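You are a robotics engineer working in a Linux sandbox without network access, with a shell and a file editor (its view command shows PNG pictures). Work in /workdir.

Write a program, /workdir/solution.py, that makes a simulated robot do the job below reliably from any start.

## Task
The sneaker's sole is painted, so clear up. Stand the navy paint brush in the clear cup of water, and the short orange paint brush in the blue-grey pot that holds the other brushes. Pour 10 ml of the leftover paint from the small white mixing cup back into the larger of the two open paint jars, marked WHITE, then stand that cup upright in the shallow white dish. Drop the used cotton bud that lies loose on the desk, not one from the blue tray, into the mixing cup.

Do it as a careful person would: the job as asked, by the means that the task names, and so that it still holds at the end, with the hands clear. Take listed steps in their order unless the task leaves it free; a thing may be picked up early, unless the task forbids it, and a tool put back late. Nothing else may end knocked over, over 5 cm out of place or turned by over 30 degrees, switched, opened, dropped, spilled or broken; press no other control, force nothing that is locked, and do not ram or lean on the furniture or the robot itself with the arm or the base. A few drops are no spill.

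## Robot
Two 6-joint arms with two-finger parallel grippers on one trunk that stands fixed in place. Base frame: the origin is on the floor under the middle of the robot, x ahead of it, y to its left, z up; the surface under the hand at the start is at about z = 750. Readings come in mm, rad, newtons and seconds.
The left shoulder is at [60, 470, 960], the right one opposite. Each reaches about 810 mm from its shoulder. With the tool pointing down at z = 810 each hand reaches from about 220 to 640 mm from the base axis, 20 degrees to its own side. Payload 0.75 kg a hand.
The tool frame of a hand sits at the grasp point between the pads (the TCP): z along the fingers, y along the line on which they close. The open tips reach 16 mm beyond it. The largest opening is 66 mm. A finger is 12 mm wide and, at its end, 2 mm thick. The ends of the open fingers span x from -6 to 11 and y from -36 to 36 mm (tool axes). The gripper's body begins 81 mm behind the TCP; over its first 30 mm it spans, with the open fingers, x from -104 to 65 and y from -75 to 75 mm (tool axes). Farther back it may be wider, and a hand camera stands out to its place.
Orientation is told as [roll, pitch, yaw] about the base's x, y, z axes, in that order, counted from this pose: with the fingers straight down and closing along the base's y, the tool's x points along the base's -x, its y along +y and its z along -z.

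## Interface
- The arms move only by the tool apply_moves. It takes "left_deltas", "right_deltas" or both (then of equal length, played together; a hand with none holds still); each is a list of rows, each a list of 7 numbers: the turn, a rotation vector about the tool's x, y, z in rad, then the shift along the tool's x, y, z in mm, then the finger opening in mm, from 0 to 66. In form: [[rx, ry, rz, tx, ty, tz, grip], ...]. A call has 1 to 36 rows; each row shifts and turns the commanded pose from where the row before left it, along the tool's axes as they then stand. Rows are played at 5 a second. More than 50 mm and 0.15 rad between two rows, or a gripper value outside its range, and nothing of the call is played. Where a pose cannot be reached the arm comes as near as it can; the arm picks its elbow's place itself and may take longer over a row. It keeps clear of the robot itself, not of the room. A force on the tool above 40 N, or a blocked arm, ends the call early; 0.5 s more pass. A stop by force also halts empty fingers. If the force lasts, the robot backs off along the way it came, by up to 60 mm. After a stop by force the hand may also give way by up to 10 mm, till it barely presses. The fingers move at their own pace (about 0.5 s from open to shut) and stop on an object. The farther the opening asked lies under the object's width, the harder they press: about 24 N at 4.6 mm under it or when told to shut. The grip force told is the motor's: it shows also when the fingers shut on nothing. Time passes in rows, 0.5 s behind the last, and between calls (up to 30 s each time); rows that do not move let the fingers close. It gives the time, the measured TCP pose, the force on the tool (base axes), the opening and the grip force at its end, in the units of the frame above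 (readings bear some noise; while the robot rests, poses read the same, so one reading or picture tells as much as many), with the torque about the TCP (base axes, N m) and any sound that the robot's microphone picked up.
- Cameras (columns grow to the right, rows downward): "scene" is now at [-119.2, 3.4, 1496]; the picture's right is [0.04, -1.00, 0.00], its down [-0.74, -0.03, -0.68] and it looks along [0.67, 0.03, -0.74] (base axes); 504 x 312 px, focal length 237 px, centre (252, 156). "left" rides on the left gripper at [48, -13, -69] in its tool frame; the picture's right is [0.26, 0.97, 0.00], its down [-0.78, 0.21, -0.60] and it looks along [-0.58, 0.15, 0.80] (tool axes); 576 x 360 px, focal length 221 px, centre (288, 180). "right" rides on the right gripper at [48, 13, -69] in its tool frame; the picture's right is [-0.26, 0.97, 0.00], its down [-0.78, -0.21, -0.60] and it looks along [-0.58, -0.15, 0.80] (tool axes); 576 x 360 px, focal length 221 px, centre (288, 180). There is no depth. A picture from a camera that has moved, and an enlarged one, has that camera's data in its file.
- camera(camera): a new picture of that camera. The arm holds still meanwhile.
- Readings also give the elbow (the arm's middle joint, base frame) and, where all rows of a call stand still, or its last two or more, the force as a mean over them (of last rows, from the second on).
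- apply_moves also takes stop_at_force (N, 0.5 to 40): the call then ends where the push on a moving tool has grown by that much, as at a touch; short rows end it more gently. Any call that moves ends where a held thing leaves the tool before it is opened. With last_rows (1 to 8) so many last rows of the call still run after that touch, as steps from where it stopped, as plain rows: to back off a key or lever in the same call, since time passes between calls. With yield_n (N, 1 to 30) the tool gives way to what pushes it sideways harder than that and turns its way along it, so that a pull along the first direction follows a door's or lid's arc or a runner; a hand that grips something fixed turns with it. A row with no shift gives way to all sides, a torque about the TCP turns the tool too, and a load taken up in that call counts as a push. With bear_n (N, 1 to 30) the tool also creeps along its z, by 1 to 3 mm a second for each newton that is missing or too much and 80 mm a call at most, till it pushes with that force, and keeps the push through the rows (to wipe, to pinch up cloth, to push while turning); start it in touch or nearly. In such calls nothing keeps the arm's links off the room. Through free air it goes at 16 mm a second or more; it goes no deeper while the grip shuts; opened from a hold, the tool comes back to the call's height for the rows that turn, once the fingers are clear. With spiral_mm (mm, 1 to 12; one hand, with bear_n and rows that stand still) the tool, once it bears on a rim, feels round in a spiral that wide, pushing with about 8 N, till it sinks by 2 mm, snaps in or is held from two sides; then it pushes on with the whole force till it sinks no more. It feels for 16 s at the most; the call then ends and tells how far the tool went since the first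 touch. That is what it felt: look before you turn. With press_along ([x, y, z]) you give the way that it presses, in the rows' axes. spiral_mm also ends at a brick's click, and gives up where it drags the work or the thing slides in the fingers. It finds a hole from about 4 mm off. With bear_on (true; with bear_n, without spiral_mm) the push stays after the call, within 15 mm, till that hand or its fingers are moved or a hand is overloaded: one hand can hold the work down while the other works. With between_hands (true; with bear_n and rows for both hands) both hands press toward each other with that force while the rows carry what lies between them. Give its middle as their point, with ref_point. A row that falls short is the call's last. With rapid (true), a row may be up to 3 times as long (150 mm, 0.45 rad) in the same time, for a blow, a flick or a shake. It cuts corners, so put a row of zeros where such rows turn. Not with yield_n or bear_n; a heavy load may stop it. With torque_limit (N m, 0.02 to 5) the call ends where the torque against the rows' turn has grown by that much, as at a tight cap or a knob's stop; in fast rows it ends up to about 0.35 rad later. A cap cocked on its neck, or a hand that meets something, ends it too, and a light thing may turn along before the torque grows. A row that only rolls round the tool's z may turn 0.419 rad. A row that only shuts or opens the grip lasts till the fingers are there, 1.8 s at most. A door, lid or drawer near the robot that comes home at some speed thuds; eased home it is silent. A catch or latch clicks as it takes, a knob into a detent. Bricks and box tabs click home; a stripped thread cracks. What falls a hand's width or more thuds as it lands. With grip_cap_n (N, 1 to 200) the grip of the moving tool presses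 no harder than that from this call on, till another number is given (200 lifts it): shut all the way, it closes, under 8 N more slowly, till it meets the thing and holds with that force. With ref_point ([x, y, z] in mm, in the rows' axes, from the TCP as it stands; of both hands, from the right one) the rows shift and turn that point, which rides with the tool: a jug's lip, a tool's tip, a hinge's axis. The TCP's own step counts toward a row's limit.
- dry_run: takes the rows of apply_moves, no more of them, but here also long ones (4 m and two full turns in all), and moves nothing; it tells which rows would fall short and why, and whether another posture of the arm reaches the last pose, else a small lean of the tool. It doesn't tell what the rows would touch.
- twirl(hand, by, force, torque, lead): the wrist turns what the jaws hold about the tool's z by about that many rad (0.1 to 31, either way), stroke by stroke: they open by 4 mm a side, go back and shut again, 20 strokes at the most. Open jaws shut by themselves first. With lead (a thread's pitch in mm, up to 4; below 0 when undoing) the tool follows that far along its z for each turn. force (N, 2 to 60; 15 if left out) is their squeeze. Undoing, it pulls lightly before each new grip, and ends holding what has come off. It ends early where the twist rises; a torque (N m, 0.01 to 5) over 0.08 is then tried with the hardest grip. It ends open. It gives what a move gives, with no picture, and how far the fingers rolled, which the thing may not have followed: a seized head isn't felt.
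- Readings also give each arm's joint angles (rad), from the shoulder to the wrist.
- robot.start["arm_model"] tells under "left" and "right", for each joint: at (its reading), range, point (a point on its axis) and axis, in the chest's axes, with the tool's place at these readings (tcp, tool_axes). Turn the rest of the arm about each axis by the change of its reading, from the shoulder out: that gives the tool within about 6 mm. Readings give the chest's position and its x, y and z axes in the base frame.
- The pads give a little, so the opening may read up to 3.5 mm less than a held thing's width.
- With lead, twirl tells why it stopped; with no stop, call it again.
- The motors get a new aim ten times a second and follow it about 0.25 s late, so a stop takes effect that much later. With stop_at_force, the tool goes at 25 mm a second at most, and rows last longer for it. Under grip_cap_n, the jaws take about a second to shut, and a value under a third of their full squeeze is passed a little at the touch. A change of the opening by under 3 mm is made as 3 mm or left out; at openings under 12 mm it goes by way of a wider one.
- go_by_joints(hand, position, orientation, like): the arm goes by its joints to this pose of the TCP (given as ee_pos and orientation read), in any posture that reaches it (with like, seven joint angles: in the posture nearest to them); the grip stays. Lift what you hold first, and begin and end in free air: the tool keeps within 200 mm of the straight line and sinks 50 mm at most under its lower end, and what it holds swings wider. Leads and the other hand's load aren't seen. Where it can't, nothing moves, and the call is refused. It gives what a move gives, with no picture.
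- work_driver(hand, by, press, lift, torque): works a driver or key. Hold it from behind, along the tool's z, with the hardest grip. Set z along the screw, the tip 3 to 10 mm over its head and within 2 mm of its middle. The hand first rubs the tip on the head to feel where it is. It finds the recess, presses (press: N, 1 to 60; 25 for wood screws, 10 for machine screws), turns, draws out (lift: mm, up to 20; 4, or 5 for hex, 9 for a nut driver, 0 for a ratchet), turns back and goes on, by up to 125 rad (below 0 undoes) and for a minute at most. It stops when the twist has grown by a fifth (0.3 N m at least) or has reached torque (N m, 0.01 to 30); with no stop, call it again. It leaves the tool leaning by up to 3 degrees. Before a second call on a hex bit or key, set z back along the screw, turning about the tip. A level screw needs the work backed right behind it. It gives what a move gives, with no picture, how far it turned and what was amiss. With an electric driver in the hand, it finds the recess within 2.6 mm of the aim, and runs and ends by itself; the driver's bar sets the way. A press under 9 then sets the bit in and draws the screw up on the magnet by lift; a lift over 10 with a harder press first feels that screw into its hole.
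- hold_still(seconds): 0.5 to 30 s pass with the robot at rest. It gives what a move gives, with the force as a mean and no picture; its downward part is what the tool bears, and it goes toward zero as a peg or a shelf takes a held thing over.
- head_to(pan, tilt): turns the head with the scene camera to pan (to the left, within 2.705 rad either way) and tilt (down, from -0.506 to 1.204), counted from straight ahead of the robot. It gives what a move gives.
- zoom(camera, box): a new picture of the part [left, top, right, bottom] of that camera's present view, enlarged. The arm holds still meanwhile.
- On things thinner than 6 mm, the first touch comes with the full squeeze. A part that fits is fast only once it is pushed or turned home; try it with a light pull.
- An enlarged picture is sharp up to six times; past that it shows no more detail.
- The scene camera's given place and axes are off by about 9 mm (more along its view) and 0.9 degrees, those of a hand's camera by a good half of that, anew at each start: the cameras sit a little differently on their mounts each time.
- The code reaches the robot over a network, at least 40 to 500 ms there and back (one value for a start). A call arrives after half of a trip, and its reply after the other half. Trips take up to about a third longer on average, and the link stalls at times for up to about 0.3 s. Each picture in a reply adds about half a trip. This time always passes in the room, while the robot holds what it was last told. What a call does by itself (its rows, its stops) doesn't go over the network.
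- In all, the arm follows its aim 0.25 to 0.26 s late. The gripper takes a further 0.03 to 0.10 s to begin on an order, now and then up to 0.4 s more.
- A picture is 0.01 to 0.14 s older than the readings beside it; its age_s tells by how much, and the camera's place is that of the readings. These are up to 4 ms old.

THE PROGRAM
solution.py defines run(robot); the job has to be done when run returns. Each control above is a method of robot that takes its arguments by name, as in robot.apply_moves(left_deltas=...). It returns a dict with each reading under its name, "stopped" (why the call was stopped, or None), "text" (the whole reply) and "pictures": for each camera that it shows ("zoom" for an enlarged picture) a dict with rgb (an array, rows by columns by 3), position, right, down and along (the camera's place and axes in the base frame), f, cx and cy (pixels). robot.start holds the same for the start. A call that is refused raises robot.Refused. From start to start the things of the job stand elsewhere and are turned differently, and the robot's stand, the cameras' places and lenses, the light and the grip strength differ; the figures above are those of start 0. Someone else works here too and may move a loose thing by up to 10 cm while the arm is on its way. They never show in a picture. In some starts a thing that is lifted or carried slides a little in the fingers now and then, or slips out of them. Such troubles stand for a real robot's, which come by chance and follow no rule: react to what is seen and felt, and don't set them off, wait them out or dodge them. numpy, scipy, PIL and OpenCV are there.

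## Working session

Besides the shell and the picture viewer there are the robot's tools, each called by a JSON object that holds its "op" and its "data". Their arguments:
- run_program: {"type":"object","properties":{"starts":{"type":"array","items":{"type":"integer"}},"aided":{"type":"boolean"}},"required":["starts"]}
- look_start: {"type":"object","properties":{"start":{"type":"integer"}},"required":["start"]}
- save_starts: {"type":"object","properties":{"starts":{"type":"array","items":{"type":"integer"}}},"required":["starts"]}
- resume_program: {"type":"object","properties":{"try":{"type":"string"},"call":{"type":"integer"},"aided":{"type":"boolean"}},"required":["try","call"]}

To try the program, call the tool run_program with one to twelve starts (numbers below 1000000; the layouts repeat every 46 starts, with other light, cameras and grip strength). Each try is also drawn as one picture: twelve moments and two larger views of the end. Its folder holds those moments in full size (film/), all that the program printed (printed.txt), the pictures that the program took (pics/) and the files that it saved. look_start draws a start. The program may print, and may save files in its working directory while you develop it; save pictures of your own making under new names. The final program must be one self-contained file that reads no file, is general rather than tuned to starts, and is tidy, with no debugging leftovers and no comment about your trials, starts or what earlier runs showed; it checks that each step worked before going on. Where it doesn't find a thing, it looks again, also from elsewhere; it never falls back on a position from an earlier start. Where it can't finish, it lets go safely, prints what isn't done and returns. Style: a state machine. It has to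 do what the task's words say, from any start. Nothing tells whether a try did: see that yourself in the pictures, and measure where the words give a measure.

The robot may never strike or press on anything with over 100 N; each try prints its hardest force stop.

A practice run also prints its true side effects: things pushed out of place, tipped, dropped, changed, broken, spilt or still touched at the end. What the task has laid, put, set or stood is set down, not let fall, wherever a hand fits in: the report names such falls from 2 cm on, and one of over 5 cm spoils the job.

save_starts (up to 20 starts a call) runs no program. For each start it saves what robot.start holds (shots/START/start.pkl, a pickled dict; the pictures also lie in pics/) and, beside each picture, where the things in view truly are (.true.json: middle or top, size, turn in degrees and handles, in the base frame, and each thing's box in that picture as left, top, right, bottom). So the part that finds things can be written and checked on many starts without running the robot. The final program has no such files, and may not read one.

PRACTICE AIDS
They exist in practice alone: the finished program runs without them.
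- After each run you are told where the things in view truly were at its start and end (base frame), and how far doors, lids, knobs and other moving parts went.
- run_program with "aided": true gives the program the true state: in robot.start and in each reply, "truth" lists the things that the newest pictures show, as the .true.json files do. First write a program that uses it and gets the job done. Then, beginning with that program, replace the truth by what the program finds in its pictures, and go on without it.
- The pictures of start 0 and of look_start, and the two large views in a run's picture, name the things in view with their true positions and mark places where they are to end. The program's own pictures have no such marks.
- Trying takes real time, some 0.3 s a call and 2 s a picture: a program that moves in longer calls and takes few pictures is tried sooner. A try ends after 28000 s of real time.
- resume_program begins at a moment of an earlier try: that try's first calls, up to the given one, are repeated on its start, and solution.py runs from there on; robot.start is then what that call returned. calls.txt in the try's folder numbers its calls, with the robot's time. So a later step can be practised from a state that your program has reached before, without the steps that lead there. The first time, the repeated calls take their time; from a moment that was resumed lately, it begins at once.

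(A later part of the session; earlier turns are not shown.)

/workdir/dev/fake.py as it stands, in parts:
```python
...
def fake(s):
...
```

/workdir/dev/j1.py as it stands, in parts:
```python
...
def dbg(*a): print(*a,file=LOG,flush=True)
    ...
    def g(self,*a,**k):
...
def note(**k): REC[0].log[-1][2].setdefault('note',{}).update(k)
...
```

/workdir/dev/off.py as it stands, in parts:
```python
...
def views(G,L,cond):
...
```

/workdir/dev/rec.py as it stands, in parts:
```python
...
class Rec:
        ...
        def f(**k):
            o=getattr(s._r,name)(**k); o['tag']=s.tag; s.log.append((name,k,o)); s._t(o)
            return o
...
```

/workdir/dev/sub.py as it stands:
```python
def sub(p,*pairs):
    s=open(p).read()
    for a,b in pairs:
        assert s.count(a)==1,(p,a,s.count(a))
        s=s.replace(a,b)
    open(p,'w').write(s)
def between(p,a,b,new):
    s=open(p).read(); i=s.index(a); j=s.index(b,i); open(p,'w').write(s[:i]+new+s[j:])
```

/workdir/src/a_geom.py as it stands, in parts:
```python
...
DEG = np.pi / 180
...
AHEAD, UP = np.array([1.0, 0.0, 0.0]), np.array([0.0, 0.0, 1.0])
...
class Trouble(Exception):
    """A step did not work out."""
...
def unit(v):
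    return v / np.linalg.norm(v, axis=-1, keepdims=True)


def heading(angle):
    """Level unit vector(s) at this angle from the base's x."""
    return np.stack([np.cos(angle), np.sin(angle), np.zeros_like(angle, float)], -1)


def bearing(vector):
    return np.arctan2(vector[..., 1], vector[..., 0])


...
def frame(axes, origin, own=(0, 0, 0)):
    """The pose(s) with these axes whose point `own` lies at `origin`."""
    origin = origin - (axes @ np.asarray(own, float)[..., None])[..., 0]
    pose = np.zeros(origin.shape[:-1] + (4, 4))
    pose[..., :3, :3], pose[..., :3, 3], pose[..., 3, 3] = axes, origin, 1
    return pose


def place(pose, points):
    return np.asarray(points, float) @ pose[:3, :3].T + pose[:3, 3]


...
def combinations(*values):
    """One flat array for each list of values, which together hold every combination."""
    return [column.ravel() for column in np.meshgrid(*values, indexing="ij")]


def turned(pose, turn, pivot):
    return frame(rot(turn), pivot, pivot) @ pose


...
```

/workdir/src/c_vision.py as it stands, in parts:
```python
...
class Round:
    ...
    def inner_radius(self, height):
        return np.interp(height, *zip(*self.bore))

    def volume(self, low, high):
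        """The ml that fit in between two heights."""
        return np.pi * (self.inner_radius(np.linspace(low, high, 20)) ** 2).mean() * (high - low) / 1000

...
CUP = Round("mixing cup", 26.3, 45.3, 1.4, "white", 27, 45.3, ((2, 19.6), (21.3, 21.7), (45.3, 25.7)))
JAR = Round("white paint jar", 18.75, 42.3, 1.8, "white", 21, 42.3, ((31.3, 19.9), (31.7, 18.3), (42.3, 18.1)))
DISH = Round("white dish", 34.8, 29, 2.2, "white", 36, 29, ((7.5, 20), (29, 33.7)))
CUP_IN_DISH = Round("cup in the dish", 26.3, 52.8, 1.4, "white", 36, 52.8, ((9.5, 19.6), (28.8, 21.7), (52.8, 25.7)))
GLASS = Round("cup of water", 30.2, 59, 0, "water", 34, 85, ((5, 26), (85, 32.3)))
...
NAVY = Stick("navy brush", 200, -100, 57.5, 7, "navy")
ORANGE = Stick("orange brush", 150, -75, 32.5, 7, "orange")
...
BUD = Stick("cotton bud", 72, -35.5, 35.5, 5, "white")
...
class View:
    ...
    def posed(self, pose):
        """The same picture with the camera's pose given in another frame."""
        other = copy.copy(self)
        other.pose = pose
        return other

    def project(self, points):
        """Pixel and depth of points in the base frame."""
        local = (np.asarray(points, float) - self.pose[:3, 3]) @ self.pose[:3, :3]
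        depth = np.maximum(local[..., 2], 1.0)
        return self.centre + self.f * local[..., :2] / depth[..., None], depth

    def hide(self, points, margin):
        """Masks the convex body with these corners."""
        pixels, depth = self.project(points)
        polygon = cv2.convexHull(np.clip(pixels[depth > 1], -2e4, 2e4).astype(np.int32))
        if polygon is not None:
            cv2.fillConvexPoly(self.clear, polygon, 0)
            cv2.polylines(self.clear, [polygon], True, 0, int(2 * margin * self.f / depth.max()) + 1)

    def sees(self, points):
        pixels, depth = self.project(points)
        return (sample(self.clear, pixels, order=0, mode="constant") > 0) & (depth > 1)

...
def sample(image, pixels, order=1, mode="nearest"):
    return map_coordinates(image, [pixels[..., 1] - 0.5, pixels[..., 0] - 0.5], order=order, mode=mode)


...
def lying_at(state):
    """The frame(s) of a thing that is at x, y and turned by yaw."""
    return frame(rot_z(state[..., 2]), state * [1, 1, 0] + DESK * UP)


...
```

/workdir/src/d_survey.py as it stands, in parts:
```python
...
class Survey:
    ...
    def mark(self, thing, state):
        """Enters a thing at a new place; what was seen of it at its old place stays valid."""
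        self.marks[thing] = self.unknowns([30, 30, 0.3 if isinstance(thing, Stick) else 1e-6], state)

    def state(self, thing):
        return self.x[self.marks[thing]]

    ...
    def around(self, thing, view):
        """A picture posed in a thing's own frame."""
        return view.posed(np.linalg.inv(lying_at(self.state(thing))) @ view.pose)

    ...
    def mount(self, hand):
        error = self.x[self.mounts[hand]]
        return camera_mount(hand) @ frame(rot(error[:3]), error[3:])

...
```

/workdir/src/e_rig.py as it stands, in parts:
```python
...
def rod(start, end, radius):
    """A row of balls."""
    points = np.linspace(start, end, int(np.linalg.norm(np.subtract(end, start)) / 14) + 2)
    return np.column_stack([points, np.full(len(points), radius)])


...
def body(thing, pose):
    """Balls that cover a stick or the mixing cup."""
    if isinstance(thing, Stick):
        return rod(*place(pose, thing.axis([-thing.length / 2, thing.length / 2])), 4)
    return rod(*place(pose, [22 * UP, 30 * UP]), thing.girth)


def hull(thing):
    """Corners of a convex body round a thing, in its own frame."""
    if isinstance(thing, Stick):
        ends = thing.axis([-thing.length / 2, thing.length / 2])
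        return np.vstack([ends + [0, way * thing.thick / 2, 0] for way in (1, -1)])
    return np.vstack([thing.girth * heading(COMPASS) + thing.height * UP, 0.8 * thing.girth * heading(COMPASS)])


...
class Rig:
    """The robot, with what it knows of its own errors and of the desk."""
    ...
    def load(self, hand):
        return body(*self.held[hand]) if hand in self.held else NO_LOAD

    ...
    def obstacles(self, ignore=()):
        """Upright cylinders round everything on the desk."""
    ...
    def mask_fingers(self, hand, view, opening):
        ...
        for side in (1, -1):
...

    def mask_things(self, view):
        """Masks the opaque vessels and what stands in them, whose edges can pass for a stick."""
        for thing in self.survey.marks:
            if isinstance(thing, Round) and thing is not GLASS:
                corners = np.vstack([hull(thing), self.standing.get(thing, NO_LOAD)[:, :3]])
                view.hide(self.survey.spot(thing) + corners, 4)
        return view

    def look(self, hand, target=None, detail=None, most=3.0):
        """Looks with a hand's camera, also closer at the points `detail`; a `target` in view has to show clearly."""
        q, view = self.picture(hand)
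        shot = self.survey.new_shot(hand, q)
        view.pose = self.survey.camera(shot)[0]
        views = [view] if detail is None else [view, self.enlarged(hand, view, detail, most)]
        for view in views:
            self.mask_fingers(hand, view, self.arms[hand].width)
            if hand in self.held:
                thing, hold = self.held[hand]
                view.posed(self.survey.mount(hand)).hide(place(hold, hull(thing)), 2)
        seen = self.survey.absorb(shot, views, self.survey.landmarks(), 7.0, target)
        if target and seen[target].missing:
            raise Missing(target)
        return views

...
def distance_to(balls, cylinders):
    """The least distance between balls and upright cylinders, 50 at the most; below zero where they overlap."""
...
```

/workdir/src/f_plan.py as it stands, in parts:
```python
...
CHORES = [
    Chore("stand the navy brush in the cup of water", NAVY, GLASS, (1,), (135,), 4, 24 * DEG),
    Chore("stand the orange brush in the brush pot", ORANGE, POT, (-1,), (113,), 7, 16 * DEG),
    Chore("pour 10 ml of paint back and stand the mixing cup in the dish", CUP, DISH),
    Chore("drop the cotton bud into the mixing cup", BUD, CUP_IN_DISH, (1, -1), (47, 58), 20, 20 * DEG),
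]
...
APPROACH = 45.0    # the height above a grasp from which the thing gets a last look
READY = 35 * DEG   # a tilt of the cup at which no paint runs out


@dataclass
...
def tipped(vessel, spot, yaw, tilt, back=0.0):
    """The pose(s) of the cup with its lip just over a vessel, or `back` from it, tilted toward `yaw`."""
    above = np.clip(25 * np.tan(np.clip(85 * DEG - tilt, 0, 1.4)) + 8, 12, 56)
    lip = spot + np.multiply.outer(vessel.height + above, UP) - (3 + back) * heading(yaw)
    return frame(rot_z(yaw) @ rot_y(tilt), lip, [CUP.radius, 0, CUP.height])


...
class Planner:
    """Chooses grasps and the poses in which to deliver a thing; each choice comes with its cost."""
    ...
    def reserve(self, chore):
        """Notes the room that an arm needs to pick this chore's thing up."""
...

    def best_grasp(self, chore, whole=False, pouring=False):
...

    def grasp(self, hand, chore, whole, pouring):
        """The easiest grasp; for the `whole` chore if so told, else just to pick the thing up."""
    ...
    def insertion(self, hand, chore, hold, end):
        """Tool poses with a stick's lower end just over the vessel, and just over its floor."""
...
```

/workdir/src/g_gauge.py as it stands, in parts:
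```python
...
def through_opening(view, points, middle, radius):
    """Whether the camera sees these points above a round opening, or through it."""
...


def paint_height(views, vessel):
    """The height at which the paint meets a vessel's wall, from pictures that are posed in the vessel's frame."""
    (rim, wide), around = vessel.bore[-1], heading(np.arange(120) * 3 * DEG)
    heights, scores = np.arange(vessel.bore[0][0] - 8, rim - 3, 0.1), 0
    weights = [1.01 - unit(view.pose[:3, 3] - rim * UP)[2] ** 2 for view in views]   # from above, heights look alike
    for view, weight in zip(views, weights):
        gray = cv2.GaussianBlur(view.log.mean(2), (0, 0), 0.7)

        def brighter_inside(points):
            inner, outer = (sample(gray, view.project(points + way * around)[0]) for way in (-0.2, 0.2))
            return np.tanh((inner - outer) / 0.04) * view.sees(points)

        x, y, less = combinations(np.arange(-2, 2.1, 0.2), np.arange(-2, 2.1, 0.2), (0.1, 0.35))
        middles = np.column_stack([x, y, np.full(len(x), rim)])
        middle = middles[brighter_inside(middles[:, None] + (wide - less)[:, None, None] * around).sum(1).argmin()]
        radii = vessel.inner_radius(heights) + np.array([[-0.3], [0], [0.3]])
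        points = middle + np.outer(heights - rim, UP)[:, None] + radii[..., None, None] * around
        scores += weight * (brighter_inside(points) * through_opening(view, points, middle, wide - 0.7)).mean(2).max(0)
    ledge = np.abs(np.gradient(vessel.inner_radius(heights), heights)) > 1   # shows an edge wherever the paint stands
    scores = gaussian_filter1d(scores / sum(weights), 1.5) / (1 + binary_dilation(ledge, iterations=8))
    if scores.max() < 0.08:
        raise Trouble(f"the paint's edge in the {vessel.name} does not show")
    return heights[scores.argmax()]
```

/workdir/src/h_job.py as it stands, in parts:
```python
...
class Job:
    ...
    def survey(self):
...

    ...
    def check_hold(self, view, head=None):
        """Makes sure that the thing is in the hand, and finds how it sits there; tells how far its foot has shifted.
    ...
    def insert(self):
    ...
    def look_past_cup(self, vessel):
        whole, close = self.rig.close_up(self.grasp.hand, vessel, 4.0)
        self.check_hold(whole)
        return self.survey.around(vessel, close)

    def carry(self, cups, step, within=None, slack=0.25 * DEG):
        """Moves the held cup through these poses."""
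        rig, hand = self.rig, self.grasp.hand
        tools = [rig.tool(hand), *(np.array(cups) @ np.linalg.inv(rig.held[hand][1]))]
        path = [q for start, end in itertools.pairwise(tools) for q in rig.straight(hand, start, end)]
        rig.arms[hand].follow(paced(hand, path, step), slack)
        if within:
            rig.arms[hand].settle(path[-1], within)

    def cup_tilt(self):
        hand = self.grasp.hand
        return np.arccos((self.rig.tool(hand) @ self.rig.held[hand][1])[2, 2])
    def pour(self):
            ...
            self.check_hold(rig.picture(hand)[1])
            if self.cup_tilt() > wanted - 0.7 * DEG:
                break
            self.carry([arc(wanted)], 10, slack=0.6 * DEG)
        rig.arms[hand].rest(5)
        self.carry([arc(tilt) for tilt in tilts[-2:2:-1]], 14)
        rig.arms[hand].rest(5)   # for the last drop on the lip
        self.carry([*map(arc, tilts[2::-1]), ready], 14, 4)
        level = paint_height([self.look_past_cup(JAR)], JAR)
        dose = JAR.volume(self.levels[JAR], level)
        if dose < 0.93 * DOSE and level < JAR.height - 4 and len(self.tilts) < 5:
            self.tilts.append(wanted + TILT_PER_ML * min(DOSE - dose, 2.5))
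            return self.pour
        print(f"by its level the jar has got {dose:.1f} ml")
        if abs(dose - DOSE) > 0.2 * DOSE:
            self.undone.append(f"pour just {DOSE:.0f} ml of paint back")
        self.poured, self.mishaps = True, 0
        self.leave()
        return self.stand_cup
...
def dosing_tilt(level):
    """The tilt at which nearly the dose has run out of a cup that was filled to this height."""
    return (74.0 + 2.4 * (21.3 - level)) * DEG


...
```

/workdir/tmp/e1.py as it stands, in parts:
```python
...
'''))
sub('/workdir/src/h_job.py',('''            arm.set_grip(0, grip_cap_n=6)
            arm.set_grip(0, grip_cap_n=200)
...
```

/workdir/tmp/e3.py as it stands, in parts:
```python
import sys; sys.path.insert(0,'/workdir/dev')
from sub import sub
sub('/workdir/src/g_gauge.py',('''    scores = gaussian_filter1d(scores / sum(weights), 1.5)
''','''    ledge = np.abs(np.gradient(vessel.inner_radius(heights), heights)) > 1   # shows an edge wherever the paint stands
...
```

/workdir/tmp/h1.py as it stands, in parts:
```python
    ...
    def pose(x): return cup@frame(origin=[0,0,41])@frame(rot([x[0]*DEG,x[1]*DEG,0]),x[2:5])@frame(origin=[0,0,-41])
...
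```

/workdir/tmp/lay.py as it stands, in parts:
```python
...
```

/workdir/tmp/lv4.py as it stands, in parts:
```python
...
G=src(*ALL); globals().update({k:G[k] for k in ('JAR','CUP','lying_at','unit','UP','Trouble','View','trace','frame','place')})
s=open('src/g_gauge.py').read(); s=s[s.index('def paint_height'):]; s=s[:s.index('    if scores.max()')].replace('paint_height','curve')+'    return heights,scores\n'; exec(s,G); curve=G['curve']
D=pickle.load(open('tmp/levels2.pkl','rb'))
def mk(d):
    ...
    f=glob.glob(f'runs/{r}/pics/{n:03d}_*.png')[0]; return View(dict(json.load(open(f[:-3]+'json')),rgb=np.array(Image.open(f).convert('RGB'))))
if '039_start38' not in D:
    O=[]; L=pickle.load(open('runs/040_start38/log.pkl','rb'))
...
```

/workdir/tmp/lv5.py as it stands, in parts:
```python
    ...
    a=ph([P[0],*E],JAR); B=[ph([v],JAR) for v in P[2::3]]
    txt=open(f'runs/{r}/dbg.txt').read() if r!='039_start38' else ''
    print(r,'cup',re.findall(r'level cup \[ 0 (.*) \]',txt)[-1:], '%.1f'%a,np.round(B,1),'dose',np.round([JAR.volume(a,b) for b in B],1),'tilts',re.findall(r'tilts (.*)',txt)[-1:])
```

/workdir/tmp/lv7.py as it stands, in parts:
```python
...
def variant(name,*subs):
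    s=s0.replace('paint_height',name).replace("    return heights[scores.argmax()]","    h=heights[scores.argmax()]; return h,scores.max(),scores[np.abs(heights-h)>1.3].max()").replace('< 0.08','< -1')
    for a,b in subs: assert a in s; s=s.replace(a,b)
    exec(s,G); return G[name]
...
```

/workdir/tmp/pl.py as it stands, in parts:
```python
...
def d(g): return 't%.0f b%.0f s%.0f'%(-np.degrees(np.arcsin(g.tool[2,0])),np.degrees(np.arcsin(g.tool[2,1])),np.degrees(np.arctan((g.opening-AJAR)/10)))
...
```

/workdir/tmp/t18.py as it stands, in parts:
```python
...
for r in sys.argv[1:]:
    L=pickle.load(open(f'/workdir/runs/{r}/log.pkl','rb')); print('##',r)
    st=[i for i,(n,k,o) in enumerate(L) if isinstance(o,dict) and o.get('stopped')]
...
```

View /workdir/tmp/a.png

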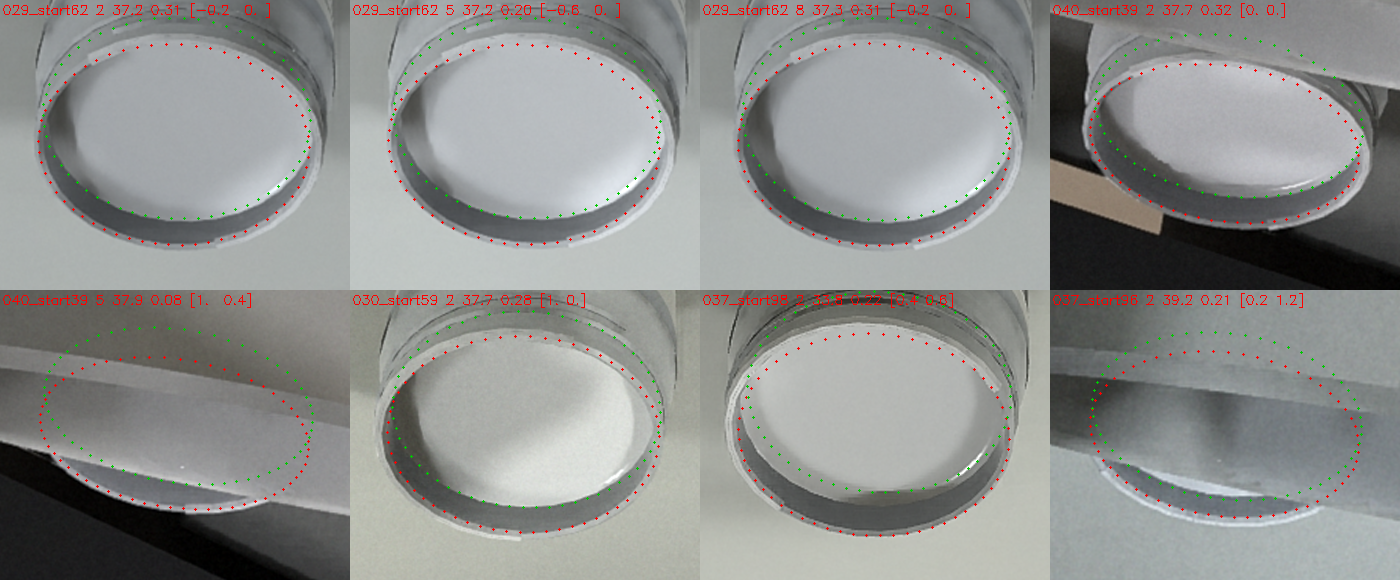

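```bash
cd /workdir && cat > tmp/e4.py <<'EOF'
import sys; sys.path.insert(0,'/workdir/dev')
from sub import sub
p='/workdir/src/g_gauge.py'; s=open(p).read(); s=s[:s.index('def paint_height')]+'''def paint_height(views, vessel):
    """The height at which the paint meets a vessel's wall, from pictures that are posed in the vessel's frame."""
    (rim, wide), around = vessel.bore[-1], heading(np.arange(120) * 3 * DEG)
    heights, scores = np.arange(vessel.bore[0][0] - 8, rim - 3, 0.1), 0
    weights = [1.01 - unit(view.pose[:3, 3] - rim * UP)[2] ** 2 for view in views]   # from above, heights look alike
    for view, weight in zip(views, weights):
        gray = cv2.GaussianBlur(view.log.mean(2), (0, 0), 0.7)

        def slope(points, reach):
            """By how much the picture gets brighter toward the middle, for each mm."""
            inner, outer = (sample(gray, view.project(points + way * around)[0]) for way in (-reach, reach))
            return (inner - outer) / (2 * reach) * view.sees(points)

        x, y, less = combinations(np.arange(-5, 5.1, 0.2), np.arange(-5, 5.1, 0.2), (0.1, 0.35))
        middles = np.column_stack([x, y, np.full(len(x), rim)])
        openings = middles[:, None] + (wide - less)[:, None, None] * around
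        middle = middles[np.tanh(slope(openings, 0.2) / 0.1).sum(1).argmin()]
        wider, aside = (column[:, None, None, None] for column in combinations((-0.3, 0, 0.3), (-0.4, 0, 0.4)))
        points = middle + aside * unit(np.cross(UP, view.pose[:3, 3])) + np.outer(heights - rim, UP)[:, None] \\
            + (vessel.inner_radius(heights)[:, None, None] + wider) * around
        sharp = np.tanh((slope(points, 0.2) - slope(points, 1.0)) / 0.1)   # a shadow's edge is soft
        scores += weight * (sharp * through_opening(view, points, middle, wide - 0.7)).mean(2).max(0)
    ledge = np.abs(np.gradient(vessel.inner_radius(heights), heights)) > 1   # shows an edge wherever the paint stands
    scores = gaussian_filter1d(scores / sum(weights), 1.5) / (1 + binary_dilation(ledge, iterations=8))
    if scores.max() < 0.1:
        raise Trouble(f"the paint's edge in the {vessel.name} does not show")
    return heights[scores.argmax()]
'''
open(p,'w').write(s)
EOF
./py tmp/e4.py; cat > tmp/lv10.py <<'EOF'
from lv4 import *
from multiprocessing import Pool
s0=open('src/g_gauge.py').read(); s0=s0[s0.index('def paint_height'):]
exec(s0.replace('paint_height','f').replace("    return heights[scores.argmax()]","    h=heights[scores.argmax()]; return h,scores.max(),scores[np.abs(heights-h)>1.3].max()").replace('< 0.1:','< -1:'),G); f=G['f']
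def one(r):
    O=D[r]; E=[mk(d) for t,i,d in O if t=='examine'][-3:]; P=[mk(d) for t,i,d in O if t=='pour']
    C=[]
    if r!='039_start38':
        L=pickle.load(open(f'runs/{r}/log.pkl','rb'))
        for v in views(G,L,lambda t,n,k:n=='zoom' and k['camera']!='scene' and t.startswith('examine')):
            if CUP.name not in v.note['marks']: continue
            w=v.posed(np.linalg.inv(lying_at(v.note['marks'][CUP.name]))@v.pose); px,d=w.project(CUP.height*UP)
            if np.abs(px-[288,180]).max()<100 and 30<d<260: C.append(w)
    old=re.findall(r'level cup \[ 0 (.*) \]',open(f'runs/{r}/dbg.txt').read())[-1] if C else 'nan'
    return r,float(old),f(C[-3:],CUP) if C else (np.nan,)*3,f([P[0],*E],JAR),[f([v],JAR) for v in P[2::3]]
import os; print(os.cpu_count())
R=Pool(4).map(one,list(D))
for r,old,c,b,A in R:
    if c[1]<.2 or abs(c[0]-old)>.35 or b[1]<.16 or abs(b[0]-29)>.55 or min(a[1] for a in A)<.2: print(r,old,'cup %.1f %.2f %.2f'%c,'| %.1f %.2f %.2f'%b,' '.join('| %.1f %.2f %.2f'%a for a in A))
print('cup new-old',np.nanmean([c[0]-old for r,old,c,b,A in R]),np.nanstd([c[0]-old for r,old,c,b,A in R]),'before',np.mean([b[0] for r,old,c,b,A in R]),np.std([b[0] for r,old,c,b,A in R]))
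print('first doses',np.round([JAR.volume(b[0],A[0][0]) for r,old,c,b,A in R],1)); print('last',np.round([JAR.volume(b[0],A[-1][0]) for r,old,c,b,A in R],1))
pickle.dump(R,open('tmp/lv10.pkl','wb'))
EOF
time ./py tmp/lv10.py
```

```text
2
029_start59 20.3 cup 20.3 0.39 0.24 | 28.3 0.21 0.16 | 38.0 0.34 0.04
030_start46 21.6 cup 21.2 0.56 0.06 | 29.0 0.29 0.09 | 37.8 0.45 0.02
030_start59 21.1 cup 20.7 0.54 0.13 | 29.0 0.21 0.10 | 37.8 0.38 0.05
030_start69 21.7 cup 21.3 0.55 0.05 | 28.6 0.27 0.11 | 36.9 0.39 0.05 | 37.0 0.38 0.04 | 37.7 0.40 0.04
035_start63 21.6 cup 21.2 0.54 0.05 | 29.2 0.28 0.08 | 37.9 0.44 0.01
035_start77 21.5 cup 20.9 0.54 0.06 | 29.0 0.28 0.09 | 36.9 0.39 0.04 | 37.2 0.43 0.01 | 38.1 0.44 0.01
037_start102 20.6 cup 20.5 0.25 0.20 | 28.3 0.20 0.10 | 37.2 0.45 0.08
037_start92 21.9 cup 21.5 0.57 0.07 | 29.1 0.29 0.08 | 37.0 0.43 0.01 | 37.1 0.42 0.01 | 37.6 0.43 0.01
037_start93 21.9 cup 21.4 0.54 0.04 | 28.6 0.23 0.11 | 35.9 0.35 0.10 | 37.6 0.35 0.12
037_start94 21.9 cup 21.4 0.54 0.06 | 29.0 0.22 0.11 | 37.0 0.43 0.04 | 37.4 0.44 0.06
037_start96 21.0 cup 21.1 0.55 0.05 | 29.2 0.27 0.09 | 38.6 0.17 0.06
038_start101 20.5 cup 19.8 0.27 0.12 | 29.1 0.24 0.10 | 38.1 0.43 0.04
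038_start94 21.8 cup 21.4 0.55 0.07 | 29.3 0.23 0.11 | 36.5 0.42 0.03 | 37.7 0.43 0.08
038_start95 21.2 cup 20.8 0.52 0.25 | 29.0 0.21 0.11 | 37.0 0.44 0.06 | 37.0 0.42 0.07
038_start97 21.8 cup 21.5 0.55 0.06 | 29.6 0.28 0.11 | 37.8 0.45 0.04 | 38.5 0.45 0.02
040_start39 21.7 cup 21.7 0.55 0.14 | 29.4 0.28 0.11 | 37.7 0.31 0.11 | 37.8 0.07 0.02
039_start38 nan cup nan nan nan | 29.6 0.22 0.11 | 38.7 0.44 0.01
cup new-old -0.167500000000096 0.23171911876235 before 29.039024390243988 0.3091120633327041
first doses [ 9.5 10.2 10.8  9.4 10.3  9.6 10.1  9.7  9.7 10.   9.3 10.5  8.9  8.7  9.6  8.8 10.1 11.4 11.  10.8  9.3 10.   9.6 10.   9.3  8.8  8.2  8.9  9.1 10.3  9.3  8.4  9.9 10.3  9.9  8.   8.9  9.  10.7
  9.1  9.9]
last [ 9.5 10.2 10.8  9.5 10.3  9.6 10.1  9.7  9.7 10.  10.1 10.5  8.9 10.1  9.6 10.  10.1 11.4 11.  10.8  9.3 10.   9.6 10.   9.3  9.4 10.   9.3  9.1 10.3  9.3 10.4  9.9 10.3  9.9  9.2  8.9  9.7 10.7
  9.2  9.9]
real	0m57.607s
user	1m37.426s
sys	0m11.224s
```

```bash
cd /workdir && cat > tmp/e5.py <<'EOF'
import sys; sys.path.insert(0,'/workdir/dev')
from sub import sub
sub('/workdir/src/e_rig.py',('''    def mask_things(self, view):''','''    def mask_hand(self, hand, view):
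        """Masks the fingers and what they hold."""
        self.mask_fingers(hand, view, self.arms[hand].width)
        if hand in self.held:
            thing, hold = self.held[hand]
            view.posed(self.survey.mount(hand)).hide(place(hold, hull(thing)), 2)

    def mask_things(self, view):'''),('''            self.mask_fingers(hand, view, self.arms[hand].width)
            if hand in self.held:
                thing, hold = self.held[hand]
                view.posed(self.survey.mount(hand)).hide(place(hold, hull(thing)), 2)
        seen''','''            self.mask_hand(hand, view)
        seen'''))
sub('/workdir/src/f_plan.py',('''lip, [CUP.radius, 0, CUP.height])''','lip, LIP)'),('''no paint runs out
''','''no paint runs out
LIP = np.array([CUP.radius, 0, CUP.height])
'''))
sub('/workdir/src/h_job.py',('''        self.check_hold(whole)
        return self.survey.around(vessel, close)
''','''        self.check_hold(whole)
        self.rig.mask_hand(self.grasp.hand, close)
        return self.survey.around(vessel, close)

    def jar_level(self, ready):
        """The paint's height in the jar; where the cup hides it, a further tilt lets the camera see past the lip."""
        for tilt in (8 * DEG, 16 * DEG):
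            view = self.look_past_cup(JAR)
            try:
                return paint_height([view], JAR)
            except Trouble:
                self.carry([turned(ready, tilt * ready[:3, 1], place(ready, LIP))], 10, 4)
        return paint_height([self.look_past_cup(JAR)], JAR)
'''),('''        level = paint_height([self.look_past_cup(JAR)], JAR)
''','''        level = self.jar_level(ready)
'''),('and len(self.tilts) < 5:','and wanted < self.tilts[0] + 7 * DEG:'))
EOF
./py tmp/e5.py; cat > tmp/lv11.py <<'EOF'
from lv4 import *
R=pickle.load(open('tmp/lv10.pkl','rb')); X=[]
for r,old,c,b,A in R:
    if r=='039_start38': continue
    t=float(re.findall(r'tilts \[([\d.]*)',open(f'runs/{r}/dbg.txt').read())[0]); X.append((c[0],t,JAR.volume(29.04+(b[0]-29.04)*.5,A[0][0])))
X=np.array(X); A=np.column_stack([np.ones(len(X)),X[:,0]-21,X[:,1]-75]); k=np.linalg.lstsq(A,X[:,2],rcond=None)[0]; print(k,(A@k-X[:,2]).std())
lv=np.array([20,20.5,21,21.5,22]); t=74+2.4*(21.3-lv); print(k[0]+k[1]*(lv-21)+k[2]*(t-75))
for lo in np.arange(19.6,22,.5):
    m=(X[:,0]>=lo)&(X[:,0]<lo+.5); print(lo,m.sum(),X[m].mean(0),X[m,2].std())
EOF
./py tmp/lv11.py; cat tmp/pl.py; grep -A9 "grasp" runs/040_start39/dbg.txt | tail -12
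```

```text
[9.83 0.8  0.49] 0.611749730003047
[10.07  9.88  9.69  9.5   9.31]
19.6 2 [19.95 76.4   9.56] 0.37800146688193426
20.1 10 [20.37 76.66 10.08] 0.6084240361276388
20.6 12 [20.87 75.04  9.86] 0.7708685649439753
21.1 14 [21.39 73.02  9.13] 0.7100583396072332
21.6 2 [21.75 72.92  9.46] 0.12413463108101119
from fake import *
def d(g): return 't%.0f b%.0f s%.0f'%(-np.degrees(np.arcsin(g.tool[2,0])),np.degrees(np.arcsin(g.tool[2,1])),np.degrees(np.arctan((g.opening-AJAR)/10)))
for s in eval(sys.argv[1]):
    rig=fake(s); P=Planner(rig); S=rig.survey; o=f'{s:2d}'; t0=time.time()
    for ch in CHORES:
        if ch.thing not in S.marks: continue
        if ch.thing is NAVY and BUD in S.marks: P.reserve(CHORES[-1])
        for it in range(2):
            c,g=min((P.grasp(h,ch,True,True) for h in SIDE),key=lambda p:p[0])
            if c<14: break
            c0,g0=min((P.grasp(h,ch,False,True) for h in SIDE),key=lambda p:p[0])
            if g0 is None: o+=' | NONE'; g=None; break
            if c-c0<10: break
            cl,st=P.laying(g0,ch,g0.hold); o+=f' | RELAY({c:.1f}) {g0.hand[0]} {c0:.1f} {d(g0)} lay {cl:.1f}'; S.mark(ch.thing,st)
        if g is not None:
            o+=f' | {g.hand[0]} {c:.1f}'
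            if isinstance(ch.thing,Stick):
                tool=P.insertion(g.hand,ch,g.hold,g.end)[1][1]; up=-g.end*(tool@g.hold)[:3,0]; az=np.arctan2(up[1],up[0]); o+=' '+d(g)+' az%.0f'%np.degrees(az)*(ch.thing is NAVY)
                if ch.thing is NAVY: rig.standing[GLASS]=rod(-25*heading(az)+5*UP,87*heading(az)+171*UP,5)
        del S.marks[ch.thing]
        if ch.thing is CUP: S.mark(CUP_IN_DISH,S.state(DISH))
    print(o,' %.0fs'%(time.time()-t0),flush=True)
   look l 0mm  +0 
--
   grasp left  tilt 20 bank 0 skew 10 -1
== pick:bud t=532 call 343
   look l 0mm *bud 0.97/1.0 +0 [-1.7 -1.1]
   touch 0.0
   shut: width 3.7 force [-7.1 11.5  4.1] toe z 0.2
   hold1 0.62 [-0.5  0.2  0.4] [-0.3  0.   0.9] width 3.7  ('true', [-3.0, -1.0, 1.0])
== insert:bud t=559 call 361
   look l 0mm  +0 
   watch 0.98/1.0/1.5
   hold2 0.54 [-0.  -0.2 -0.8] [-0.5 -0.2 -3.1] width 3.7  ('true', [-1.0, -4.0, 0.0])
```

```bash
cd /workdir && sed -i 's/(74.0 + 2.4 \* (21.3 - level))/(74.9 + 1.8 * (21 - level))/' src/h_job.py && grep -n "74.9" src/h_job.py && cat dev/fake.py tmp/fake.py 2>/dev/null; for r in runs/0{28,29,30,35,36,37,38,40}_*; do awk -v r=$(basename $r) '/grasp/{g=$0} /== pick:bud/{p=1; s=g} p&&/shut/{s=s" w"$3} p&&/hold1/{s=s" hold "$2} p&&/!!/{s=s" FAIL"} /^== /&&!/pick:bud/{if(p)print r,s; p=0}' $r/dbg.txt; done | tr -s ' ' | awk '{k=0; for(i=1;i<=NF;i++) if($i=="skew") k=$(i+1); if(k>=20||/FAIL/) print}'
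```

```text
563:    return (74.9 + 1.8 * (21 - level)) * DEG
from off import *
import lay,time
G=src('a_geom','b_arm','c_vision','d_survey','e_rig','f_plan'); globals().update(G)
_C=None
def fake(s):
    global _C
    T=lay.layout(s)
    class R: start=pickle.load(open('/workdir/shots/0/start.pkl','rb'))
    rig=Rig(R()); rig.wide=View(pickle.load(open("/workdir/tmp/head1.pkl","rb")))
    if _C is None:
        v=View(pickle.load(open('/workdir/tmp/head1.pkl','rb'))); _C=clutter_columns(v)
    C=_C.copy(); d=np.array(T['brush pot']['centre'][:2])-[505,-325]; C[:,:2]+=d; 
    for th in [CUP,JAR,DISH,GLASS,POT,*CAPS,NAVY,ORANGE,BUD]:
        st=tstate(T,th.name)
        if st is not None:
            rig.survey.mark(th,st)
            if th not in CAPS: rig.unseen=outside(rig.unseen,st,150)
    C=C[np.hypot(*(C[:,:2]-rig.survey.state(POT)[:2]).T)>50]; rig.clutter=C
    rig.standing[POT]=np.vstack([rod([28,y,5],[-70,y,168],4) for y in(-7,6)])
    return rig
028_start58 grasp right tilt 0 bank -10 skew 60 1 w0.0 hold 0.13 FAIL
028_start58 grasp right tilt 0 bank -10 skew 40 1 w0.4 hold 0.16 FAIL
029_start59 grasp right tilt 0 bank 0 skew 60 -1 w3.5 hold 0.44
029_start64 grasp left tilt 45 bank 0 skew 30 1 w3.7 hold 0.44
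030_start59 grasp left tilt 45 bank 0 skew 20 -1 w4.2 hold 0.52
030_start63 grasp left tilt 10 bank 0 skew 50 1 w3.5 hold 0.55
035_start63 grasp left tilt 10 bank 0 skew 50 1 w3.6 hold 0.53
037_start92 grasp left tilt 10 bank -10 skew 10 1 FAIL
037_start93 grasp right tilt -10 bank 0 skew 20 1 w3.6 hold 0.39
037_start94 grasp left tilt 40 bank 0 skew 10 -1 FAIL
038_start94 grasp left tilt 45 bank 0 skew 0 -1 FAIL
040_start39 grasp left tilt 40 bank 0 skew 0 -1 FAIL
```

```bash
cd /workdir && cat dev/lay.py | head -20; cat > tmp/b1.py <<'EOF'
from fake import *
import fake as F
from multiprocessing import Pool
def d(g): return 't%.0f b%.0f s%.0f'%(-np.degrees(np.arcsin(g.tool[2,0])),np.degrees(np.arcsin(g.tool[2,1])),np.degrees(np.arccos(abs(unit(g.tool[:2,1])[1]))))+' g%.0f o%.0f'%(abs(g.tool[0,3]),g.opening)
def scene(s):
    rig=fake(s); P=Planner(rig); S=rig.survey
    if BUD not in S.marks: return None
    P.reserve(CHORES[-1]); ch=CHORES[0]
    S.mark(NAVY,np.array([330,-250,0.])); c,g=P.best_grasp(ch,True)
    if g is None: return None
    tool=P.insertion(g.hand,ch,g.hold,g.end)[1][1]; up=-g.end*(tool@g.hold)[:3,0]; az=np.arctan2(up[1],up[0]); rig.standing[GLASS]=rod(-25*heading(az)+5*UP,87*heading(az)+171*UP,5)
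    for t in NAVY,ORANGE,CUP: del S.marks[t]
    S.mark(CUP_IN_DISH,S.state(DISH)); del S.marks[DISH]
    return rig,P,S
def one(s):
    o=scene(s); out=[]
    if o is None: return out
    rig,P,S=o; b0=S.state(BUD).copy(); rg=np.random.default_rng(s); ch=CHORES[-1]
    for k in range(200):
        st=b0+np.r_[rg.uniform(50,100)*heading(rg.uniform(0,6.28))[:2],rg.uniform(-.5,.5)]
        S.mark(BUD,st); B=body(BUD,lying_at(st)); gapg=np.hypot(*(B[:,:2]-S.state(GLASS)[:2]).T).min()-34
        if distance_to(B,rig.obstacles([BUD,GLASS]))<5 or gapg<8 or gapg>35: continue
        t0=time.time(); c,g=P.best_grasp(ch,False)
        out.append((s,st,gapg,np.degrees(bearing(st-S.state(GLASS))),c,d(g) if g else 'NONE',g.hand[0] if g else '',time.time()-t0))
        if len(out)==3: break
    return out
if __name__=='__main__':
    R=sum(Pool(2).map(one,range(0,30)),[])
    for s,st,gp,be,c,dd,h,t in R:
        if c>float(sys.argv[1]): print(s,st.round(1),'gap %.0f bearing %.0f cost %.1f'%(gp,be,c),h,dd,'%.1fs'%t)
    sk=np.array([99 if x[5]=='NONE' else int(x[5].split()[2][1:]) for x in R])
    print(len(R),'none',(sk==99).sum(),'skew>=60',((sk>=60)&(sk<99)).sum(),'40-50',((sk>=40)&(sk<60)).sum(),'time',np.mean([x[-1] for x in R]))
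EOF
time ./py tmp/b1.py 7
```

```text
import json,glob,numpy as np
def layout(s):
    T={}
    for f in sorted(glob.glob(f'/workdir/shots/{s}/pics/*.true.json')):
        for t in json.load(open(f))['things']: T.setdefault(t['name'],t)
    return T
if __name__=='__main__':
    N=['navy paint brush','short orange paint brush','rinsing cup','brush pot','mixing cup','white paint jar','white paint dish','cotton bud']
    for s in range(30):
        T=layout(s); o=f'{s:2d} '
        for n in N:
            t=T.get(n); o+=('-' if t is None else '%d,%d'%tuple(t['centre'][:2])+(',%d'%t['yaw'] if t['size'][0]>2*t['size'][1] else '')).ljust(14 if 'brush'==n[-5:] else 9)
        if 'cotton bud' in T:
            b=np.array(T['cotton bud']['centre'][:2]); o+=' L%d R%d g%d'%(np.hypot(*(b-[60,470])),np.hypot(*(b-[60,-470])),np.hypot(*(b-T['rinsing cup']['centre'][:2])))
        print(o)
    seen={}
    for s in range(30):
        T=layout(s); dy=T['brush pot']['centre'][1]+225; dx=T['brush pot']['centre'][0]-505
        for n,t in T.items():
            if n not in N and 'size' in t and n not in seen and 380<t['centre'][0]-dx<720 and abs(t['centre'][1]-dy)<480 and t['centre'][2]>750: seen[n]=(t['centre'][0]-dx,t['centre'][1]-dy,t['size'][0],t['size'][1],t['foot_top_z'][1],t['yaw'])
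0 [571.   36.3  -2.4] gap 22 bearing 25 cost 32.7 l t45 b0 s50 g8 o36 0.2s
0 [558.1  40.5  -3.3] gap 24 bearing 32 cost 10.4 l t-20 b10 s10 g11 o26 0.4s
1 [519.2  10.2   0.5] gap 22 bearing 48 cost 20.2 l t20 b-10 s20 g14 o28 0.6s
1 [551.4 -20.    0.8] gap 34 bearing 21 cost inf  NONE 0.7s
1 [504.8 -89.2   0.6] gap 18 bearing -37 cost 19.5 r t10 b0 s70 g13 o51 0.6s
2 [526.1 -45.5  -0.3] gap 33 bearing 35 cost 11.5 r t10 b10 s10 g17 o26 0.3s
2 [503.9 -55.7  -0.3] gap 15 bearing 39 cost 126.8 l t44 b10 s70 g17 o51 1.5s
2 [497.8 -24.9   0.2] gap 29 bearing 59 cost 8.4 r t20 b0 s10 g24 o26 0.4s
4 [476.1 -73.8   2.8] gap 8 bearing 91 cost 13.3 l t40 b0 s10 g26 o26 0.6s
4 [ 530.7 -100.7    2.2] gap 21 bearing 19 cost 10.9 r t20 b-10 s10 g20 o26 0.5s
5 [531.6  57.6  -2.3] gap 14 bearing 58 cost 7.7 l t20 b10 s10 g14 o26 0.2s
8 [533.7 -76.6  -2.4] gap 19 bearing 25 cost 18.4 r t20 b0 s30 g24 o30 0.6s
9 [ 483.3 -116.     3. ] gap 18 bearing 52 cost 10.0 r t0 b10 s10 g9 o26 1.2s
11 [607.3 116.7  -0. ] gap 8 bearing 65 cost 60.3 l t50 b0 s70 g24 o51 0.4s
14 [516.3 -60.1   1.3] gap 23 bearing 4 cost inf  NONE 1.4s
14 [533.  -52.6   0.9] gap 23 bearing 8 cost 39.9 l t45 b0 s60 g25 o41 1.1s
14 [527.6 -56.    1.2] gap 30 bearing 6 cost 20.2 l t50 b0 s30 g28 o30 0.9s
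16 [496.2 -45.   -2.6] gap 23 bearing 90 cost 11.1 r t0 b0 s70 g22 o51 0.4s
16 [510.1 -38.5  -2.5] gap 23 bearing 79 cost 9.5 r t-20 b10 s0 g11 o24 0.3s
16 [489.8 -35.1  -2.3] gap 27 bearing 95 cost 8.0 r t20 b-10 s10 g14 o26 0.3s
17 [553.2  77.1   0.5] gap 25 bearing 52 cost 7.3 l t-20 b10 s10 g11 o26 0.1s
19 [466.5  61.7  -2.8] gap 28 bearing 98 cost 16.0 l t10 b0 s70 g9 o51 0.7s
19 [556.8  28.7  -2.7] gap 17 bearing 20 cost 46.1 l t45 b0 s70 g13 o51 0.3s
19 [466.8  61.4  -2.7] gap 26 bearing 97 cost 10.2 l t10 b0 s30 g6 o30 0.6s
21 [531.9 -86.2   2.9] gap 20 bearing 39 cost 133.8 l t44 b10 s70 g27 o51 1.2s
21 [529.3 -88.2   2.4] gap 30 bearing 40 cost 18.6 l t45 b0 s30 g27 o30 1.2s
21 [516.7 -76.5   2.5] gap 30 bearing 55 cost 10.6 l t40 b0 s20 g26 o28 1.3s
26 [483.3 -12.6   2.7] gap 12 bearing 53 cost 46.0 l t50 b0 s50 g26 o36 1.5s
28 [568.5 102.1  -2.2] gap 33 bearing 90 cost 8.7 l t-20 b10 s10 g11 o26 0.1s
28 [567.7  70.5  -3. ] gap 27 bearing 91 cost 21.9 l t50 b0 s30 g28 o30 0.4s
69 none 2 skew>=60 8 40-50 2 time 0.397165740745655
real	0m27.920s
user	0m53.670s
sys	0m0.390s
```

```bash
cd /workdir && cat > tmp/b2.py <<'EOF'
import sys,b1
from b1 import *
import dataclasses
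v=sys.argv[1]
if 'g' in v: G['CHORES'][-1]=dataclasses.replace(CHORES[-1],grips=(47,58,65))
if 'o' in v: G['AJAR']=16.
if 't' in v:
    ob=Rig.obstacles
    def obst(s,ignore=()):
        O=ob(s,ignore); i=np.flatnonzero((O[:,2]==34)&(O[:,4]==835))[0]; E=np.array([O[i]]*2); O[i,3]=800; E[0,2:]=30,750,775; E[1,2:]=32,775,800; return np.vstack([O,E])
    Rig.obstacles=obst
R=sum(Pool(2).map(one,range(0,30)),[])
sk=np.array([99 if x[5]=='NONE' else int(x[5].split()[2][1:]) for x in R]); c=np.array([x[4] for x in R])
print(v,len(R),'none',(sk==99).sum(),'skew>=60',((sk>=60)&(sk<99)).sum(),'40-50',((sk>=40)&(sk<60)).sum(),'cost>15',(c>15).sum(),'>7',(c>7).sum())
EOF
for v in x g o t got; do ./py tmp/b2.py $v; done
```

```text
x 69 none 2 skew>=60 8 40-50 2 cost>15 16 >7 30
g 69 none 1 skew>=60 7 40-50 2 cost>15 12 >7 29
o 69 none 3 skew>=60 6 40-50 2 cost>15 16 >7 30multiprocessing.pool.RemoteTraceback: 
"""
Traceback (most recent call last):
  File "/workdir/tmp/b1.py", line 22, in one
    if distance_to(B,rig.obstacles([BUD,GLASS]))<5 or gapg<8 or gapg>35: continue
                     ~~~~~~~~~~~~~^^^^^^^^^^^^^
  File "/workdir/tmp/b2.py", line 10, in obst
    O=ob(s,ignore); i=np.flatnonzero((O[:,2]==34)&(O[:,4]==835))[0]; E=np.array([O[i]]*2); O[i,3]=800; E[0,2:]=30,750,775; E[1,2:]=32,775,800; return np.vstack([O,E])
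                      ~~~~~~~~~~~~~~~~~~~~~~~~~~~~~~~~~~~~~~~~~~^^^
IndexError: index 0 is out of bounds for axis 0 with size 0
"""

The above exception was the direct cause of the following exception:

Traceback (most recent call last):
  File "/workdir/tmp/b2.py", line 12, in <module>
    R=sum(Pool(2).map(one,range(0,30)),[])
          ~~~~~~~~~~~^^^^^^^^^^^^^^^^^
IndexError: index 0 is out of bounds for axis 0 with size 0
multiprocessing.pool.RemoteTraceback: 
"""
Traceback (most recent call last):
  File "/workdir/tmp/b1.py", line 22, in one
    if distance_to(B,rig.obstacles([BUD,GLASS]))<5 or gapg<8 or gapg>35: continue
                     ~~~~~~~~~~~~~^^^^^^^^^^^^^
  File "/workdir/tmp/b2.py", line 10, in obst
    O=ob(s,ignore); i=np.flatnonzero((O[:,2]==34)&(O[:,4]==835))[0]; E=np.array([O[i]]*2); O[i,3]=800; E[0,2:]=30,750,775; E[1,2:]=32,775,800; return np.vstack([O,E])
                      ~~~~~~~~~~~~~~~~~~~~~~~~~~~~~~~~~~~~~~~~~~^^^
IndexError: index 0 is out of bounds for axis 0 with size 0
"""

The above exception was the direct cause of the following exception:

Traceback (most recent call last):
  File "/workdir/tmp/b2.py", line 12, in <module>
    R=sum(Pool(2).map(one,range(0,30)),[])
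          ~~~~~~~~~~~^^^^^^^^^^^^^^^^^
IndexError: index 0 is out of bounds for axis 0 with size 0
```

```bash
cd /workdir && ls -t dev | head -20; for f in dev/j2.py dev/j3.py dev/j4.py; do echo "# $f"; cat $f 2>/dev/null | head -30; done; awk '$1>=270 && $1<=325 {printf "%s %s %s; ",$1,$2,$4}' runs/039_start39/calls.txt; python3 - <<'EOF'
import json
for n in('335_left','351_right','370_right'):
    j=json.load(open(f'/workdir/runs/039_start39/pics/{n}.json')); print(n,j)
EOF
```

```text
side.py
j3.py
j2.py
j1.py
fake.py
x1.py
sub.py
replay.py
off.py
lay.py
p3.py
p2.py
vz.py
p1.py
s1.py
rec.py
e3.py
gt.py
e2.py
kin0.py
# dev/j2.py

TRIES=3
_watch=Job.watch; CNT=[0,0]
def watch(job,vessel,thing):
    v=_watch(job,vessel,thing); CNT[0]+=1
    if thing is NAVY and job.way_out and CNT[0]<5:
        job.rig.arms[job.grasp.hand].set_grip(30); job.rig.arms[job.grasp.hand].rest(1); job.way_out=job.grasp.hand,shifted(job.rig.tool(job.grasp.hand),-55*job.rig.tool(job.grasp.hand)[:3,2]); job.leave(); job.rig.arms[job.grasp.hand].set_grip(0); CNT[0]=9
        raise Trouble('forced slip')
    return v
Job.watch=watch
_sg=Arm.set_grip
def sg(arm,opening,**k):
    _sg(arm,opening,**k)
    if k.get('grip_cap_n')==200 and not CNT[1]: CNT[1]=1; raise Trouble('forced stop while closing')
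Arm.set_grip=sg
_ins,_lay=Job.insert,Job.lay_down
def fail(f):
    def g(job):
        if job.chore.thing is ORANGE: raise Trouble('forced failure')
        return f(job)
    return g
Job.insert,Job.lay_down=fail(_ins),fail(_lay)
# dev/j3.py


_watch=Job.watch; CNT=[0,0]
def watch(job,vessel,thing):
    v=_watch(job,vessel,thing); CNT[0]+=1
    if thing is NAVY and job.way_out and CNT[0]<5:
        job.rig.arms[job.grasp.hand].set_grip(30); job.rig.arms[job.grasp.hand].rest(1); job.way_out=job.grasp.hand,shifted(job.rig.tool(job.grasp.hand),-55*job.rig.tool(job.grasp.hand)[:3,2]); job.leave(); job.rig.arms[job.grasp.hand].set_grip(0); CNT[0]=9
        raise Trouble('forced slip')
    return v
Job.watch=watch
# dev/j4.py
270 424.3 zoom; 271 429.0 apply_moves; 272 430.1 hold_still; 273 430.2 camera; 274 432.4 apply_moves; 275 434.0 apply_moves; 276 435.6 apply_moves; 277 437.0 apply_moves; 278 439.1 apply_moves; 279 443.1 apply_moves; 280 444.1 hold_still; 281 444.2 camera; 282 444.4 zoom; 283 448.2 apply_moves; 284 449.1 go_by_joints; 285 449.2 zoom; 286 449.4 zoom; 287 449.5 zoom; 288 449.8 zoom; 289 449.9 zoom; 290 450.1 zoom; 291 458.6 apply_moves; 292 459.4 apply_moves; 293 460.2 apply_moves; 294 461.4 hold_still; 295 461.4 camera; 296 466.7 apply_moves; 297 467.5 go_by_joints; 298 467.6 zoom; 299 467.8 zoom; 300 467.9 zoom; 301 468.1 zoom; 302 468.2 zoom; 303 468.4 zoom; 304 476.6 apply_moves; 305 477.7 hold_still; 306 477.8 camera; 307 477.9 zoom; 308 487.4 apply_moves; 309 488.5 hold_still; 310 488.6 camera; 311 490.5 apply_moves; 312 491.9 apply_moves; 313 493.5 apply_moves; 314 494.3 apply_moves; 315 495.1 apply_moves; 316 495.9 apply_moves; 317 496.8 apply_moves; 318 497.6 apply_moves; 319 498.4 apply_moves; 320 499.2 apply_moves; 321 500.1 apply_moves; 322 506.1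 apply_moves; 323 507.3 apply_moves; 324 508.5 apply_moves; 325 509.8 apply_moves; 335_left {'position': [347.9, 15.4, 837.2], 'right': [-0.1594, 0.9624, -0.2201], 'down': [0.2003, 0.2498, 0.9473], 'along': [0.9667, 0.1069, -0.2325], 'f': 220.8, 'cx': 288.0, 'cy': 180.0, 'age_s': 0.045}
351_right {'position': [427.5, 7.7, 875.9], 'right': [0.998, 0.0612, -0.0151], 'down': [0.0537, -0.7, 0.7121], 'along': [0.033, -0.7115, -0.7019], 'f': 220.8, 'cx': 288.0, 'cy': 180.0, 'age_s': 0.039}
370_right {'position': [426.4, 8.9, 873.8], 'right': [0.9983, 0.0508, -0.0266], 'down': [0.0542, -0.6871, 0.7246], 'along': [0.0186, -0.7248, -0.6887], 'f': 220.8, 'cx': 288.0, 'cy': 180.0, 'age_s': 0.032}
```

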